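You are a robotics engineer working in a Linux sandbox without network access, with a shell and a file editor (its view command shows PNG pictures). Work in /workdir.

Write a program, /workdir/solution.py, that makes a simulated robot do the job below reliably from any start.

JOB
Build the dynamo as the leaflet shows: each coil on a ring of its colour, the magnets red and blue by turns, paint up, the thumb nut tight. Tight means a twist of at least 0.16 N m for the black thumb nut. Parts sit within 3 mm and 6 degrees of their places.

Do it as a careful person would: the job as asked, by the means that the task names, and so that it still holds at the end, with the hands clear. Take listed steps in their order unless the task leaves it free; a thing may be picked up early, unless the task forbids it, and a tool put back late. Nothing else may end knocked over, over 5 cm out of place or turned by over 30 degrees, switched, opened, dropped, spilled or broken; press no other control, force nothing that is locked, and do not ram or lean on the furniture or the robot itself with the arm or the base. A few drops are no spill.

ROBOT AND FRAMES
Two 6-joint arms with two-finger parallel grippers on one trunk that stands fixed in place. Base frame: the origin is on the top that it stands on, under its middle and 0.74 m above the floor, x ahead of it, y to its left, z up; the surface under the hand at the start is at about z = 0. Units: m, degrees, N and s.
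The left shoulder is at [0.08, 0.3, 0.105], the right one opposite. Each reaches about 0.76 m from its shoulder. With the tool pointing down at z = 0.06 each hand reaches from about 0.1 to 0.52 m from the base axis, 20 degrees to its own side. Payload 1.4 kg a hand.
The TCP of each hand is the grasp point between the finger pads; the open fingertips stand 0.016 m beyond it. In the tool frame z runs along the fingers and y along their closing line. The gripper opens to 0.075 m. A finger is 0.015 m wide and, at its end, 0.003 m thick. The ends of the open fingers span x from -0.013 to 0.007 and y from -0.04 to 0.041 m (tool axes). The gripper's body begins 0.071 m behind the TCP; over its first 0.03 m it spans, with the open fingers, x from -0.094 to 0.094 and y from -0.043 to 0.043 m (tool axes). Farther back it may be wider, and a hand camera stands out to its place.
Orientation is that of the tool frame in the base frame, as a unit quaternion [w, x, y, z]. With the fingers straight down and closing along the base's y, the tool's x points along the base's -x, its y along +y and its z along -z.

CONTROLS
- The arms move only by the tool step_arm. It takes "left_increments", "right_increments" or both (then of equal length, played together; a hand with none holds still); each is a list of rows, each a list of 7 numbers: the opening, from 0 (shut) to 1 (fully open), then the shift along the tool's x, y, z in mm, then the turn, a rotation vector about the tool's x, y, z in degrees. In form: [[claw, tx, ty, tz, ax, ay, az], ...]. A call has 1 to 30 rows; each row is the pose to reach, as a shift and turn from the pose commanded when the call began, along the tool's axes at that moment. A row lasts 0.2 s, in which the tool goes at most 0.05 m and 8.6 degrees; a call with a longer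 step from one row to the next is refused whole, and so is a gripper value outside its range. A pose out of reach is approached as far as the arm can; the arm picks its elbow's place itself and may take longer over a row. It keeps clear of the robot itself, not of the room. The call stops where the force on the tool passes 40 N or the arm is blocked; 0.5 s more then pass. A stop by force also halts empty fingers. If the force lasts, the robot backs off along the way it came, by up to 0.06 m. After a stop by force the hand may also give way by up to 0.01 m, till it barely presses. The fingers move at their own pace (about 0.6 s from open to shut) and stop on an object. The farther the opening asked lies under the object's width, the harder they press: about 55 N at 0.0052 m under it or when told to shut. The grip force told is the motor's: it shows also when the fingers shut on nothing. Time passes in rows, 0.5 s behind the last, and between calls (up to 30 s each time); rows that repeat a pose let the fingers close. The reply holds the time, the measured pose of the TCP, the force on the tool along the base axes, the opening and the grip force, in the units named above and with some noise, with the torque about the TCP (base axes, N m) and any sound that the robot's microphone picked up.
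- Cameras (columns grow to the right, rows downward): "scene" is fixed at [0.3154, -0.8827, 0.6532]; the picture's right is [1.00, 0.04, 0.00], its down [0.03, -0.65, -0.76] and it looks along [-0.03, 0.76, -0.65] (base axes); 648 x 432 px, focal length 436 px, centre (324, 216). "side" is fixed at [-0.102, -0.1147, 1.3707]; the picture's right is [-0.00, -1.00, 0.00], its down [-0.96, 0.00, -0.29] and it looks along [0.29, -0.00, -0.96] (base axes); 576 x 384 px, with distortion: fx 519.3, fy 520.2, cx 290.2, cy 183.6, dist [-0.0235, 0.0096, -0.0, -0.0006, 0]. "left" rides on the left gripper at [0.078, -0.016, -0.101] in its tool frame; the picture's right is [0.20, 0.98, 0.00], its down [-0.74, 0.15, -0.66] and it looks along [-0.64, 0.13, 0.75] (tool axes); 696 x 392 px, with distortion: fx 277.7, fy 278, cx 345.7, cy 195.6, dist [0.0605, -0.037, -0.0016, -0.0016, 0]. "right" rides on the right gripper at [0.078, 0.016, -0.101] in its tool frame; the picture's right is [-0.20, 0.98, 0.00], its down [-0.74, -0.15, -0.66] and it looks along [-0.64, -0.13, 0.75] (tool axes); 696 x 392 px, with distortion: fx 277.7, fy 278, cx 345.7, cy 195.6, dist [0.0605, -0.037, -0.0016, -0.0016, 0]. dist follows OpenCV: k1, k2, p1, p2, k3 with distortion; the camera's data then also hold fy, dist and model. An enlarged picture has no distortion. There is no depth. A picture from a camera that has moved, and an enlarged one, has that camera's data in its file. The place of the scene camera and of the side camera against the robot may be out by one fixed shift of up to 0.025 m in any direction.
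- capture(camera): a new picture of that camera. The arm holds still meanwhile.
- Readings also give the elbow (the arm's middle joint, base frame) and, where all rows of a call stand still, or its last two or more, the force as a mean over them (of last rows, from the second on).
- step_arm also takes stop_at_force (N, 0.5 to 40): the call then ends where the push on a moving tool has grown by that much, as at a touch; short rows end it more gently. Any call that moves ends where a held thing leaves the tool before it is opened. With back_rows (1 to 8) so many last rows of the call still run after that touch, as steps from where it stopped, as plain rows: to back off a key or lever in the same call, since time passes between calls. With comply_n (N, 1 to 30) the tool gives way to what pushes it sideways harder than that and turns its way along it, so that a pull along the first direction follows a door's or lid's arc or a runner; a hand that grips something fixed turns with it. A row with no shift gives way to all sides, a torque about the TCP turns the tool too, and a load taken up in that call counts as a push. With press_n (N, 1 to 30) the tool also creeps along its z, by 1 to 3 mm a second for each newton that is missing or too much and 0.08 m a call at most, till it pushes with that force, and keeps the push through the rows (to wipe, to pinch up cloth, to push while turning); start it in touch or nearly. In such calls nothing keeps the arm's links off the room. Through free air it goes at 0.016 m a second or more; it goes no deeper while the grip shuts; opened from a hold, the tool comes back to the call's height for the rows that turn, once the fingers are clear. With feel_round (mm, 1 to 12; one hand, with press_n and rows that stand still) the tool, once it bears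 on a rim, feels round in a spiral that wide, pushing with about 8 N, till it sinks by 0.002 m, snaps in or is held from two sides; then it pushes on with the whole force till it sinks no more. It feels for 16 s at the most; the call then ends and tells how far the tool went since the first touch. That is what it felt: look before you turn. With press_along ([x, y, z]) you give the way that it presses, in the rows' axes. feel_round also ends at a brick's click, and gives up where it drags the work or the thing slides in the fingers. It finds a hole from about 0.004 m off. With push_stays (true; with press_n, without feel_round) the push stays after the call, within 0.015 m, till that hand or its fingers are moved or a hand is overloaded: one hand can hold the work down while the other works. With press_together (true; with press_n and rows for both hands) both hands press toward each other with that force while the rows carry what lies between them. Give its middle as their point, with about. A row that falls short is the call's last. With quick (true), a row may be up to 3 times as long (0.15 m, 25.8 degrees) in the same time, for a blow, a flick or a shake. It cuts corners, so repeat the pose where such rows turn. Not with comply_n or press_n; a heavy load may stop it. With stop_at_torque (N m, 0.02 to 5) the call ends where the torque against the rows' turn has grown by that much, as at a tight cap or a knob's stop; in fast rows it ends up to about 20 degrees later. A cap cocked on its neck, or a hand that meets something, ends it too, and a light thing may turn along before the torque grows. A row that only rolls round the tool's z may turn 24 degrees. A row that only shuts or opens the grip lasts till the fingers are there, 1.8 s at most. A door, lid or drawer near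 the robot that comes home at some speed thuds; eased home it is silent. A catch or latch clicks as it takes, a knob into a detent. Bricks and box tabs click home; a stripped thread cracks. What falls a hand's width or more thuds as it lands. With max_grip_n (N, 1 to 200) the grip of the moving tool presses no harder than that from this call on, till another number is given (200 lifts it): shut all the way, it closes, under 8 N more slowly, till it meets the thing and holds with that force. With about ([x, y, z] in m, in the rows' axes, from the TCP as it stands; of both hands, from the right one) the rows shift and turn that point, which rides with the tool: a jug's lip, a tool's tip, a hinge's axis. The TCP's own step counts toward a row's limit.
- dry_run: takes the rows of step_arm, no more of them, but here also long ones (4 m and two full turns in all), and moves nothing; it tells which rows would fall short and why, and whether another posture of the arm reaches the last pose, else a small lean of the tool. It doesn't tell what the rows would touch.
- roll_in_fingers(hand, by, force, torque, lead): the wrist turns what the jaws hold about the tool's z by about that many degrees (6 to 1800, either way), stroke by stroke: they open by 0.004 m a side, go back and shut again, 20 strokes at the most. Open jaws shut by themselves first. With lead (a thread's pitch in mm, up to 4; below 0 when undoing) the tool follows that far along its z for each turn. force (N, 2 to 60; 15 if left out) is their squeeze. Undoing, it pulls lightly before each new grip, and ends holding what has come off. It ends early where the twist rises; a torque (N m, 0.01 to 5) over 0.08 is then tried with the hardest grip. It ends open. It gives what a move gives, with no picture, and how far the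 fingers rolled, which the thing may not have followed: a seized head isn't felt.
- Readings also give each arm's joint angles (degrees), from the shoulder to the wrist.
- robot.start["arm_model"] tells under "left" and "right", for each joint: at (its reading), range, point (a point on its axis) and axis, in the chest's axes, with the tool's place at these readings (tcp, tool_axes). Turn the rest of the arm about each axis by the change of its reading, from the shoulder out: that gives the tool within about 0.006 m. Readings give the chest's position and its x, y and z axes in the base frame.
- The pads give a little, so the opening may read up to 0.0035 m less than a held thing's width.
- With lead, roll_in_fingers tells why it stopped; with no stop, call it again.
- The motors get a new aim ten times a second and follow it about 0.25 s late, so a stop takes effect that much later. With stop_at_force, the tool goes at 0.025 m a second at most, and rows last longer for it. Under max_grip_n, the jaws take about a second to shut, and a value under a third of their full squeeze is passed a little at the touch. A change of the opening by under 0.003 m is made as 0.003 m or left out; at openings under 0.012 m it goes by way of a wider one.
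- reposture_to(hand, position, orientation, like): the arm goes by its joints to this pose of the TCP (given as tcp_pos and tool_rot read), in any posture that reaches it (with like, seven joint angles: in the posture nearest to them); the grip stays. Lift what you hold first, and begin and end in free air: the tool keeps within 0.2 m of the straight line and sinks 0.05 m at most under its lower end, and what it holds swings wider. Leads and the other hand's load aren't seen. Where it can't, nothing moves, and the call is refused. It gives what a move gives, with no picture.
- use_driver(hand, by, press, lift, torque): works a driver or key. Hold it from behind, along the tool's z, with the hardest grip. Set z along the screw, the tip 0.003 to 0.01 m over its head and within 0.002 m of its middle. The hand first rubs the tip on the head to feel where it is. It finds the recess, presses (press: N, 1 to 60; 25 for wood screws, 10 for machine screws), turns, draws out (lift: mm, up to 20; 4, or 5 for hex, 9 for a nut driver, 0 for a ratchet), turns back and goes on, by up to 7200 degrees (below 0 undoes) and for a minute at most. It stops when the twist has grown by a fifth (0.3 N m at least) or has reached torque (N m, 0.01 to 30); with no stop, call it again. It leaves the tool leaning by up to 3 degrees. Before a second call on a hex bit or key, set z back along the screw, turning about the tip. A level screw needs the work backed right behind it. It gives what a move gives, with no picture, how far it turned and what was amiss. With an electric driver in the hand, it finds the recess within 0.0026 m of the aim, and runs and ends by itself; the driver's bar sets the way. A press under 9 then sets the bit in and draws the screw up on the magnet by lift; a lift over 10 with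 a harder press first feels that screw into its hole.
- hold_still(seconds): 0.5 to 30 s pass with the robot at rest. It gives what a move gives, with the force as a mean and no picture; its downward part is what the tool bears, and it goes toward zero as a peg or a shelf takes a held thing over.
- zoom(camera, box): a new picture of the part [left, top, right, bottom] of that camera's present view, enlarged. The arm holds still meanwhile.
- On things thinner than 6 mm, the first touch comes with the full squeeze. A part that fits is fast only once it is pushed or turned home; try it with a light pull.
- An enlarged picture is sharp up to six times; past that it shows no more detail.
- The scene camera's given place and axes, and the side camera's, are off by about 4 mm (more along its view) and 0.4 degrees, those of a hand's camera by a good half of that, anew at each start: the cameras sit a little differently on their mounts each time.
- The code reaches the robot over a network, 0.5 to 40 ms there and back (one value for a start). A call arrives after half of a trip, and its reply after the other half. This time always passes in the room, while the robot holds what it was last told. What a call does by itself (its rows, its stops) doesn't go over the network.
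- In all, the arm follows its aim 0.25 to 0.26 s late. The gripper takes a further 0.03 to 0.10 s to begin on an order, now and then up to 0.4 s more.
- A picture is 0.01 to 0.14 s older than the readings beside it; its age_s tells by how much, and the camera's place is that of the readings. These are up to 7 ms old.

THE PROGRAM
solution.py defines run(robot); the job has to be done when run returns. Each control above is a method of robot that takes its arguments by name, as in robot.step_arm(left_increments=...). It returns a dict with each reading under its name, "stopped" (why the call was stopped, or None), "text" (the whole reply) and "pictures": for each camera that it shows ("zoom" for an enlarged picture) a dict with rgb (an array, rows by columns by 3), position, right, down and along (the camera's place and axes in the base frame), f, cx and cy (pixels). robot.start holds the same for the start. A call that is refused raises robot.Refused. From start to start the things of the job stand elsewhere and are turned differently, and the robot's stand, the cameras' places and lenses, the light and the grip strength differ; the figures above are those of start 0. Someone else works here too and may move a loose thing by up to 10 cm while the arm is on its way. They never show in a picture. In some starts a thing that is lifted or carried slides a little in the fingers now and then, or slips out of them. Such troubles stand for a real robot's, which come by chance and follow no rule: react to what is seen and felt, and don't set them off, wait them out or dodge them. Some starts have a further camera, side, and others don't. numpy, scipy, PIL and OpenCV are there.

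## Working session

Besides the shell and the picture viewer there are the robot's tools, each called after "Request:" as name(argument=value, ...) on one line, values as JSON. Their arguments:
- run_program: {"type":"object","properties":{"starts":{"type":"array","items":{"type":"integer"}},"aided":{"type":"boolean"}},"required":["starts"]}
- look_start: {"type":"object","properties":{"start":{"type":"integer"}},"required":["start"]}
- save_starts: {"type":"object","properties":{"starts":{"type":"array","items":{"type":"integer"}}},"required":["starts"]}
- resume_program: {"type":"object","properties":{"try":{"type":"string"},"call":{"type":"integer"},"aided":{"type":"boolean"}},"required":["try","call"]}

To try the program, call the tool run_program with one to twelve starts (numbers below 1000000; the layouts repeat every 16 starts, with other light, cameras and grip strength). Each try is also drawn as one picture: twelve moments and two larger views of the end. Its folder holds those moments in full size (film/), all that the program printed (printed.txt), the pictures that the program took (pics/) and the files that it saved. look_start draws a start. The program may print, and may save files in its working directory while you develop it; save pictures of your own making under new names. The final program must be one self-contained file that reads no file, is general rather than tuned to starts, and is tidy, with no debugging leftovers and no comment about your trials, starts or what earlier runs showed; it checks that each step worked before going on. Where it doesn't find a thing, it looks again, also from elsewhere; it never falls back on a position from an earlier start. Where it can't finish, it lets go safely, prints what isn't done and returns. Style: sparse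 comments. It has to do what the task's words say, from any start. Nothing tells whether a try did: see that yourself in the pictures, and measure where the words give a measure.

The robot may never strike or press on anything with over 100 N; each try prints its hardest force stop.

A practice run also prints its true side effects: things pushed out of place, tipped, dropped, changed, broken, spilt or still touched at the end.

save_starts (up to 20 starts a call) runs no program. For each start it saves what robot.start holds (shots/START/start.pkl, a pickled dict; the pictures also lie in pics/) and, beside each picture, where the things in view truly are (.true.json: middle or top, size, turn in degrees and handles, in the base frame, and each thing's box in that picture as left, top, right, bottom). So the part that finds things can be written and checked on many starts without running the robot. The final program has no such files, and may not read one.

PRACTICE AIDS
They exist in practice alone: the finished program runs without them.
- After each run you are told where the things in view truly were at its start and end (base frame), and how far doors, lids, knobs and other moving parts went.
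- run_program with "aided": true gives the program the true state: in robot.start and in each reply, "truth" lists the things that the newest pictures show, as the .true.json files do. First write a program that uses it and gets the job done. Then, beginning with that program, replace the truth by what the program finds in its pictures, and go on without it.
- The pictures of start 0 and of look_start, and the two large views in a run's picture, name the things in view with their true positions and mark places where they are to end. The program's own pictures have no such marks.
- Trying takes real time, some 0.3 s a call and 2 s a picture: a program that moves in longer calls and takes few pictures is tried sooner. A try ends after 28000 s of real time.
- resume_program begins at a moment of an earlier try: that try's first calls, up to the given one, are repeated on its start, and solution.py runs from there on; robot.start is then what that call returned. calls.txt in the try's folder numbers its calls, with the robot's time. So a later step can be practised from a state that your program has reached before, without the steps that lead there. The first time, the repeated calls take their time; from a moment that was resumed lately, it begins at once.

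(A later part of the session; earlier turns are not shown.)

```bash
cd /workdir && ls && wc -l p*.py
```

```text
V.py
V0.py
bak
build.py
cal1.py
cal10.pkl
cal14.pkl
cal2.py
cal3.py
cal4.py
cal5.py
cal6.pkl
col.py
col2.py
dbg.py
dev.py
events.py
exp_head.py
fake.py
fing.py
fits.py
ins.py
lay.py
lg.sh
lm.py
m1.pkl
m1.py
m2.py
m3.py
m4.py
m5.py
m6.py
meas0.py
mkset.py
mont.py
p1_geo.py
p2_vis.py
p3_arm.py
p4_bench.py
p5_move.py
p6_look.py
p7_job.py
pics
rec.py
replay.py
runs
sets
sets.py
shots
solution.py
start0
t1.py
t2.py
t3.py
t4.py
t5.py
t6.py
t7.py
t_survey.py
t_tip.py
truth.py
v
vz.py
x_dry.py
x_fine.py
x_late.py
x_nut.py
x_survey.py
   78 p1_geo.py
  357 p2_vis.py
  260 p3_arm.py
  271 p4_bench.py
  127 p5_move.py
  182 p6_look.py
  257 p7_job.py
 1532 total
```

```bash
cd /workdir && cat p1_geo.py p2_vis.py
```

```text
"""Builds the pedal desk dynamo. Lengths are in mm; a pose is a 4 x 4 matrix."""
from collections import namedtuple
from functools import lru_cache
from itertools import combinations

import cv2
import numpy as np
from scipy.ndimage import gaussian_filter1d, minimum_filter1d
from scipy.optimize import linear_sum_assignment
from scipy.spatial.transform import Rotation

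UP = np.array([0.0, 0.0, 1.0])


class Trouble(Exception):
    """A step did not work and may be tried again."""


class GiveUp(Exception):
    """The job cannot be finished."""


def frame(place=(0, 0, 0), axes=None):
    pose = np.eye(4)
    pose[:3, 3] = place
    if axes is not None:
        pose[:3, :3] = axes
    return pose


def turn(vector):
    return cv2.Rodrigues(np.asarray(vector, float))[0]


def turn_of(axes):
    return Rotation.from_matrix(axes[:3, :3]).as_rotvec()


def about_z(degrees):
    return turn([0, 0, np.radians(degrees)])


def between(a, b):
    """The shortest turn that takes the direction a to b."""
    axis = np.cross(a, b)
    size = np.linalg.norm(axis)
    return turn(axis * np.arctan2(size, a @ b) / max(size, 1e-12))


def angle(a, b):
    return np.degrees(np.arctan2(np.linalg.norm(np.cross(a, b)), a @ b))


def inverse(pose):
    return frame(-pose[:3, :3].T @ pose[:3, 3], pose[:3, :3].T)


def apply(pose, points):
    return np.asarray(points, float) @ pose[:3, :3].T + pose[:3, 3]


def wrap(degrees, period=360):
    return (degrees + period / 2) % period - period / 2


def bearing_of(vector):
    return np.degrees(np.arctan2(vector[1], vector[0]))


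def polar(radius, degrees, z=0.0):
    a = np.radians(degrees)
    return np.stack(np.broadcast_arrays(radius * np.cos(a), radius * np.sin(a), z), -1)


def apart(a, b):
    return float(np.hypot(a[0] - b[0], a[1] - b[1]))


# A rim is a level circle on a part (origin: the middle of its foot). The part's own colour is
# found `inset` mm from it. `arc` is the stretch in view: its middle, counted from the side
# that faces the camera, and its half width. Only plain rims serve for the first, wide search.
Rim = namedtuple('Rim', 'radius z inset arc plain rough x y', defaults=(True, 0.0, 0.0, 0.0))
Solid = namedtuple('Solid', 'x y radius foot top')
Probe = namedtuple('Probe', 'tone radius z arc x y', defaults=(0.0, 0.0))
Shape = namedtuple('Shape', 'radius height rims probes solids', defaults=((),))
ALL, NEAR, FAR = (0, 180), (0, 62), (180, 85)

PLATE_TOP, PEG_TOP, SHAFT_TOP = 12.0, 32.0, 73.3
DISC_TOP, POCKET_TOP = 3.8, 10.9
PEGS = polar(54.0, np.arange(6) * 60.0)
POCKETS = polar(55.0, np.arange(4) * 90.0)


def coil_shape(colour):
    rims = [Rim(18, 18, -5, FAR), Rim(7.5, 18, 5, ALL), Rim(18, 18, -5, NEAR, False),
            Rim(18, 16, None, NEAR, False), Rim(18, 0, None, NEAR, False)]
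    return Shape(18, 18, rims, [[Probe(colour, 10, 18, ALL), Probe(colour, 16, 18, ALL)],
                                [Probe('-' + colour, 21, 18, FAR)]])


def magnet_shape(colour):
    rims = [Rim(12.5, 15, -4, FAR), Rim(12.5, 5.7, -2.5, NEAR), Rim(12.5, 15, -4, NEAR, False),
            Rim(12.33, 0, None, NEAR, False)]
    return Shape(12.5, 16, rims, [[Probe(colour, 4, 16, ALL), Probe(colour, 10.5, 16, ALL)],
                                  [Probe('-' + colour, 15, 16, FAR), Probe('-' + colour, 12.5, 2, NEAR)]])


def stator_shape():
    rims = [Rim(83.27, PLATE_TOP, -3, ALL, False)]
    for x, y, _ in PEGS:
        rims += [Rim(22.6, PLATE_TOP, -2.5, ALL, x=x, y=y), Rim(14.15, PLATE_TOP, 2.5, ALL, False, x=x, y=y)]
    probes = [[Probe('paint', 20.3, PLATE_TOP, ALL, x, y) for x, y, _ in PEGS],
              [Probe('dark', 25, PLATE_TOP, ALL, x, y) for x, y, _ in PEGS],
              [Probe('dark', 80, PLATE_TOP, ALL)], [Probe('-dark', 88, PLATE_TOP, FAR), Probe('-dark', 90, 0, NEAR)]]
    solids = [Solid(0, 0, 5, 0, SHAFT_TOP)] + [Solid(x, y, 6.75, 0, PEG_TOP) for x, y, _ in PEGS]
    return Shape(85, PLATE_TOP, rims, probes, solids)


def rotor_shape():
    rims = [Rim(75, DISC_TOP, -2, ALL), Rim(20.96, 26, -2.2, ALL), Rim(16.6, 26, 2.2, ALL)]
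    for x, y, _ in POCKETS:
        rims += [Rim(16.2, POCKET_TOP, -1.1, ALL, x=x, y=y), Rim(14, POCKET_TOP, 1.1, ALL, x=x, y=y)]
    probes = [[Probe('orange', 72, DISC_TOP, ALL), Probe('orange', 30, DISC_TOP, ALL)],
              [Probe('-orange', 79, DISC_TOP, FAR), Probe('-orange', 79, 0, NEAR)]]
    solids = [Solid(0, 0, 21, 0, 26)] + [Solid(x, y, 16.2, 0, POCKET_TOP) for x, y, _ in POCKETS]
    return Shape(75, DISC_TOP, rims, probes, solids)


SHAPES = {
    'stator': stator_shape(),
    'rotor': rotor_shape(),
    'yellow': coil_shape('yellow'), 'green': coil_shape('green'), 'white': coil_shape('white'),
    'red': magnet_shape('red'), 'blue': magnet_shape('blue'),
    'sleeve': Shape(9, 24, [Rim(9, 24, -1.5, ALL), Rim(6.05, 24, 1.5, NEAR), Rim(5.5, 23.3, -2, FAR),
                            Rim(9, 0, -2, NEAR)],
                    [[Probe('brass', 9, 4, (0, 45)), Probe('brass', 9, 12, (0, 45)), Probe('brass', 9, 20, (0, 45))],
                     [Probe('dim', 3, 24, ALL)], [Probe('-dark', 7.5, 24, ALL)],
                     [Probe('-brass', 12, 24, FAR), Probe('-brass', 12, 0, NEAR)]]),
    'bearing': Shape(15, 9, [Rim(12.55, 9, -2.1, ALL), Rim(8.3, 9, 2.1, ALL), Rim(5.55, 8.5, None, NEAR, False)],
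                     [[Probe('dark', 10.4, 9, ALL)], [Probe('-dark', 7, 9, ALL), Probe('-dark', 13.8, 9, ALL)]]),
    'nut': Shape(16, 15, [Rim(15.5, 15, -4, FAR, rough=0.5), Rim(5.4, 15, 4, ALL),
                          Rim(15.5, 4, -2, NEAR, rough=0.5)],
                 [[Probe('dark', 7.5, 15, ALL), Probe('dark', 13.5, 15, ALL)],
                  [Probe('-dark', 19, 15, FAR), Probe('-dark', 22, 2, NEAR)]]),
}

TONES = {
    'wood': lambda a, b, v: (abs(a) < 0.14) & (abs(b) < 0.24) & (v > -0.85),
    'yellow': lambda a, b, v: (abs(a) < 0.22) & (b > 0.45) & (v > 0.0),
    'green': lambda a, b, v: (a < -0.6) & (b > -0.2) & (v > -0.8),
    'white': lambda a, b, v: (a < -0.1) & (a > -0.45) & (b < -0.2) & (b > -0.65) & (v > 0.08),
    'paper': lambda a, b, v: (a < -0.08) & (a > -0.45) & (b < -0.2) & (b > -0.65) & (v > -0.5),
    'red': lambda a, b, v: (a > 0.45) & (b < 0.05) & (v > -0.9),
    'blue': lambda a, b, v: (a < -0.3) & (b < -0.65),
    'orange': lambda a, b, v: (a > 0.38) & (b > 0.1),
    'brass': lambda a, b, v: (a > -0.08) & (a < 0.5) & (b > 0.3) & (v < 0.2),
    'dark': lambda a, b, v: (v < -0.75) & (abs(a) < 0.6),
    'dim': lambda a, b, v: v < -0.5,
}


def log_tones(rgb):
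    level = np.log(rgb + 8.0)
    return np.stack([level[..., 0] - level[..., 1], level[..., 1] - level[..., 2], level.max(-1)], -1)


class View:
    """A picture with its camera. `blind` marks what the robot's own hand hides."""

    def __init__(self, picture, wood=None):
        self.rgb = np.asarray(picture['rgb'], np.float32)
        self.size = np.array(self.rgb.shape[1::-1])
        u, _, vt = np.linalg.svd(np.array([picture['right'], picture['down'], picture['along']], float).T)
        self.pose = frame(np.array(picture['position']) * 1000, u @ vt)
        self.reading, self.width = None, 0.0
        self.focal = np.array([picture['f'], picture.get('fy') or picture['f']], float)
        self.centre = np.array([picture['cx'], picture['cy']], float) - 0.5
        self.lens = picture.get('dist')
        self.blind = np.zeros(self.rgb.shape[:2], np.uint8)
        self.tones = log_tones(cv2.GaussianBlur(self.rgb, (0, 0), 0.6))
        self.masks = {}
        self.wood = self.wood_tone() if wood is None else wood

    def wood_tone(self):
        tones = self.tones[::4, ::4].reshape(-1, 3)
        a, b, v = tones.T
        likely = (a > 0.08) & (a < 0.36) & (b > 0.2) & (b < 0.62) & (v > 4.1)
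        return np.median(tones[likely], 0) if likely.sum() > 300 else np.array([0.21, 0.38, 4.9])

    @property
    def eye(self):
        return self.pose[:3, 3]

    def mask(self, tone):
        if tone not in self.masks:
            if tone[0] == '-':
                self.masks[tone] = ~self.mask(tone[1:])
            elif tone == 'paint':
                self.masks[tone] = self.mask('yellow') | self.mask('green') | self.mask('white')
            else:
                self.masks[tone] = TONES[tone](*np.moveaxis(self.tones - self.wood, -1, 0))
        return self.masks[tone]

    def bend(self, flat):
        if self.lens is None:
            return flat
        k1, k2, p1, p2, k3 = self.lens
        x, y = np.clip(flat[..., 0], -2, 2), np.clip(flat[..., 1], -2, 2)
        r2 = np.minimum(x * x + y * y, 2.3)
        gain = r2 * (k1 + r2 * (k2 + r2 * k3))
        return flat + np.stack([x * gain + 2 * p1 * x * y + p2 * (r2 + 2 * x * x),
                                y * gain + 2 * p2 * x * y + p1 * (r2 + 2 * y * y)], -1)

    def project(self, points):
        seen = (points - self.eye) @ self.pose[:3, :3]
        return self.bend(seen[..., :2] / np.maximum(seen[..., 2:], 1.0)) * self.focal + self.centre

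    def on_level(self, pixels, z):
        bent = (np.asarray(pixels, float) - self.centre) / self.focal
        flat = bent
        for _ in range(4):
            flat = flat + bent - self.bend(flat)
        rays = np.concatenate([flat, np.ones_like(flat[..., :1])], -1) @ self.pose[:3, :3].T
        return self.eye + rays * (z - self.eye[2]) / np.minimum(rays[..., 2:], -0.02)

    def scale_at(self, point):
        return self.focal[0] / max((point - self.eye) @ self.pose[:3, 2], 1.0)

    def lookup(self, pixels):
        """Row and column of each pixel, and whether the picture shows it."""
        whole = np.rint(np.clip(pixels, -9, 9999)).astype(int)
        inside = ((whole >= 2) & (whole < self.size - 2)).all(-1)
        cols, rows = np.moveaxis(np.clip(whole, 0, self.size - 1), -1, 0)
        return rows, cols, inside & (self.blind[rows, cols] == 0)

    def colours(self, pixels):
        pixels = pixels.astype(np.float32)
        return cv2.remap(self.rgb, pixels[..., 0], pixels[..., 1], cv2.INTER_LINEAR, borderMode=cv2.BORDER_REPLICATE)

    def cover(self, points):
        hull = cv2.convexHull(np.clip(self.project(points), -5000, 5000).astype(np.int32))
        cv2.fillConvexPoly(self.blind, hull, 1)


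def hidden(points, eye, solids, margin=0.6):
    """Which points lie behind one of the upright cylinders, seen from the eye."""
    rise = np.maximum(eye[2] - points[..., 2], 1.0)
    way = eye[:2] - points[..., :2]
    result = np.zeros(points.shape[:-1], bool)
    for x, y, radius, foot, top in solids:
        offset = np.array([x, y]) - points[..., :2]
        first = np.maximum(foot - points[..., 2], 0) / rise
        last = (top - points[..., 2]) / rise
        share = np.clip((offset * way).sum(-1) / np.maximum((way * way).sum(-1), 1e-6), first, last)
        gap = np.linalg.norm(offset - share[..., None] * way, axis=-1)
        result |= (last > first + 1e-3) & (gap < radius + margin)
    return result


def arc_angles(item, eye, count):
    middle, half = item.arc
    return bearing_of(eye[:2] - (item.x, item.y)) + middle + half * (2 * np.arange(count) + 1 - count) / count


def likeness(view, groups, pose, shifts, solids=()):
    """How well the tones round each shifted place match the probes, from 0 to 1."""
    eye = apply(inverse(pose), view.eye)
    score = np.ones(len(shifts))
    for group in groups:
        hits, seen, total = np.zeros(len(shifts)), np.zeros(len(shifts)), 0
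        for probe in group:
            count = int(np.clip(probe.radius * probe.arc[1] / 150, 5, 28))
            points = polar(probe.radius, arc_angles(probe, eye, count), probe.z) + (probe.x, probe.y, 0)
            points = points[~hidden(points, eye, solids, 0.0)]
            rows, cols, shown = view.lookup(view.project(apply(pose, points[None] + shifts[:, None])))
            hits += (view.mask(probe.tone)[rows, cols] & shown).sum(1)
            seen += shown.sum(1)
            total += len(points)
        score *= hits / np.maximum(seen, max(0.35 * total, 1))
    return score


def outline_match(view, rims, pose, shifts, width, solids=()):
    """How much of the rims has an edge within `width` mm at each shifted place, from 0 to 1."""
    eye = apply(inverse(pose), view.eye)
    sides = []
    for rim in rims:
        angles = arc_angles(rim, eye, 16)
        points = np.array([polar(rim.radius + side * (width + rim.rough), angles, rim.z) for side in (-1, 1)])
        points += (rim.x, rim.y, 0)
        sides.append(points[:, ~hidden(points.mean(0), eye, solids)])
    pixels = [view.project(apply(pose, points[None] + shifts[:, None])) for points in np.concatenate(sides, 1)]
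    if not pixels[0].size:
        return np.zeros(len(shifts))
    shown = view.lookup(pixels[0])[2] & view.lookup(pixels[1])[2]
    contrast = np.linalg.norm(view.colours(pixels[0]) - view.colours(pixels[1]), axis=-1)
    return (shown * contrast ** 2 / (contrast ** 2 + 200)).sum(1) / np.maximum(shown.sum(1), shown.shape[1] / 2)


def grid(span, step):
    line = np.arange(-round(span / step), round(span / step) + 1) * step
    return np.stack([*np.meshgrid(line, line), np.zeros((len(line),) * 2)], -1).reshape(-1, 3)


def best_shift(view, groups, pose, span, step, solids=()):
    """Slides the probes over the part's own level; gives the best pose and its score."""
    shifts = grid(span, step)
    score = likeness(view, groups, pose, shifts, solids)
    best = shifts[np.argmax(score)]
    plateau = (score >= score.max() - 0.03) & (np.linalg.norm(shifts - best, axis=1) < 4 * step)
    return pose @ frame(shifts[plateau].mean(0)), float(score.max())


def find_edges(view, rim, pose, reach, solids):
    """Searches across a rim for its edge; gives the points, where they show, and the normals."""
    eye = apply(inverse(pose), view.eye)
    middle = np.array([rim.x, rim.y, 0.0])
    scale = view.scale_at(apply(pose, middle))
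    angles = arc_angles(rim, eye, int(np.clip(rim.radius * scale * rim.arc[1] / 110, 12, 96)))
    points = polar(rim.radius, angles, rim.z) + middle
    pixels = view.project(apply(pose, points))
    tangent = view.project(apply(pose, polar(rim.radius, angles + 0.1, rim.z) + middle)) - pixels
    tangent /= np.maximum(np.linalg.norm(tangent, axis=1, keepdims=True), 1e-9)
    normal = np.stack([-tangent[:, 1], tangent[:, 0]], -1) * np.sign(rim.inset or 1)
    span = max((reach + rim.rough) * scale, 1.5)
    shown = ~hidden(points, eye, solids)
    for side in (-1, 0, 1):
        shown &= view.lookup(pixels + side * min(span, 4) * normal)[2]
    if shown.sum() < 3:
        return np.zeros((0, 3)), np.zeros((0, 2)), np.zeros((0, 2)), np.zeros(0, bool)
    points, pixels, tangent, normal, angles = (v[shown] for v in (points, pixels, tangent, normal, angles))
    step = max(0.5, span / 16)
    steps = np.arange(-int(span / step) - 7, int(span / step) + 8) * step
    line = pixels[:, None] + steps[None, :, None] * normal[:, None]
    profile = sum(view.colours(line + side * tangent[:, None]) for side in (-1, 0, 1)) / 3
    slope = np.linalg.norm(profile[:, 8:-4] - profile[:, 4:-8], axis=2)
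    weight = np.exp(-0.7 * (steps[6:-6] / span) ** 2) * view.lookup(line[:, 6:-6])[2]
    if rim.inset:
        face = view.colours(view.project(apply(pose, polar(rim.radius + rim.inset, angles, rim.z) + middle))[None])
        off = log_tones(profile[:, :-12] + 20) - log_tones(np.median(face[0], 0) + 20)
        weight = weight / (1 + ((off / (0.35, 0.35, 0.4)) ** 2).sum(-1))
    peak = (slope[:, 1:-1] >= slope[:, :-2]) & (slope[:, 1:-1] >= slope[:, 2:])
    worth = (slope * weight)[:, 1:-1] * peak
    row, at = np.arange(len(points)), worth.argmax(1) + 1
    before, top, after = (slope[row, at + k] for k in (-1, 0, 1))
    fine = np.clip(0.5 * (after - before) / np.maximum(2 * top - before - after, 1e-6), -1, 1)
    return points, pixels + (steps[at + 6] + fine * step)[:, None] * normal, normal, (top > 5) & (worth.max(1) > 0.7)


Fit = namedtuple('Fit', 'pose quality count')


def better(a, b):
    return b if b.quality > a.quality else a


def fit(views, shape, pose, reaches, slack=(8.0, 5.0), solids=()):
    """Fits the shape's rims to the edges in the views. `slack`: the trust in the pose, mm and degrees."""
    solids = list(shape.solids) + list(solids)
    stiffness = np.repeat([1 / slack[0], 1 / np.radians(slack[1])], 3)
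    first, pose, quality, count = pose, pose.copy(), 0.0, 0
    for reach in reaches:
        found = []
        for view in views:
            rims = [rim for rim in shape.rims if rim.plain or reach < 0.7]
            edges = [find_edges(view, rim, pose, reach, solids) for rim in rims]
            points, pixels, normal, clear = (np.concatenate(column) for column in zip(*edges))
            sizes = [len(edge[0]) for edge in edges]
            rough = np.repeat([rim.rough for rim in rims], sizes)
            plain = np.repeat([rim.plain for rim in rims], sizes)
            found.append((view, points, pixels, normal, clear, rough, plain))
        for _ in range(4):
            normal_matrix = np.diag(stiffness ** 2)
            drift = np.append(pose[:3, 3] - first[:3, 3], turn_of(pose[:3, :3] @ first[:3, :3].T))
            pull = -stiffness ** 2 * drift
            count = good = 0
            for view, points, pixels, normal, clear, rough, plain in found:
                world = apply(pose, points)
                shown = view.project(world)
                scale = view.scale_at(pose[:3, 3])
                miss = ((pixels - shown) * normal).sum(1)
                along = np.stack([((view.project(world + axis * 0.1) - shown) * normal).sum(1) * 10
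                                  for axis in np.eye(3)], -1)
                rows = np.hstack([along, np.cross(world - pose[:3, 3], along)])
                spread = np.maximum(reach * scale / 4, 0.45) + 1.5 * rough * scale
                weight = clear / (spread ** 2 + miss ** 2) * spread ** 2 / (spread ** 2 + 0.3 * miss ** 2)
                normal_matrix += rows.T @ (rows * weight[:, None])
                pull += rows.T @ (miss * weight)
                count += plain.sum()
                good += (plain & clear & (abs(miss) < 0.6 + (0.08 + 1.4 * rough) * scale)).sum()
            change = np.linalg.solve(normal_matrix, pull)
            pose = frame(pose[:3, 3] + change[:3], turn(change[3:]) @ pose[:3, :3])
            quality = good / max(count, 1)
    return Fit(pose, float(quality), int(count))


def locate(view, shape, pose, span, slack, solids=()):
    """The best fit of the shape within about `span` mm of the pose."""
    solids = list(solids)
    shifts = grid(span, 1.0)
    tone = likeness(view, shape.probes, pose, shifts, solids)
    hiding = solids + list(shape.solids)
    scores = []
    for depth in (0.0, -0.03, 0.03):
        start = frame((pose[:3, 3] - view.eye) * depth) @ pose
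        match = outline_match(view, shape.rims, start, shifts * (1 + depth), 0.8, hiding)
        scores += [(score, start, shift * (1 + depth), shift)
                   for score, shift in zip(match * (3 + tone), shifts)]
    best, tried = Fit(pose, 0.0, 0), []
    for _, start, step, shift in sorted(scores, key=lambda score: -score[0]):
        if all(np.linalg.norm(shift - other) > 1.5 for other in tried):
            tried.append(shift)
            best = better(best, fit([view], shape, start @ frame(step), (1.5, 1.0, 0.6, 0.5), slack, solids))
            if best.quality > 0.88 or len(tried) > 5:
                break
    return best


def locate_wheel(view, shape, pose, span, slack, solids=()):
    """For the stator and the rotor: the rims round the axis give the place, then the others the heading."""
    hub = [rim for rim in shape.rims if rim.x == rim.y == 0]
    first = [rim for rim in shape.rims if rim.x > 0 and abs(rim.y) < 1]
    count = (len(shape.rims) - len(hub)) // len(first)
    if span > 8:
        pose = best_shift(view, shape.probes[-2:], pose, span, max(span / 30, 1.5), solids)[0]
    pose = locate(view, shape._replace(rims=[rim._replace(plain=True) for rim in hub]), pose, 7, slack, solids).pose
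    headings = np.arange(360) - 180 // count
    match = outline_match(view, [rim._replace(x=0, y=0) for rim in first], pose, polar(first[0].x, headings), 1.0)
    pose = pose @ frame(axes=about_z(headings[match.reshape(count, -1).sum(0).argmax()]))
    return fit([view], shape, pose, (2, 1.5, 1, 0.6, 0.5), slack, solids)


def find(view, kind, pose, span, slack, solids=()):
    search = locate_wheel if kind in ('stator', 'rotor') else locate
    return search(view, SHAPES[kind], pose, span, slack, solids)
```

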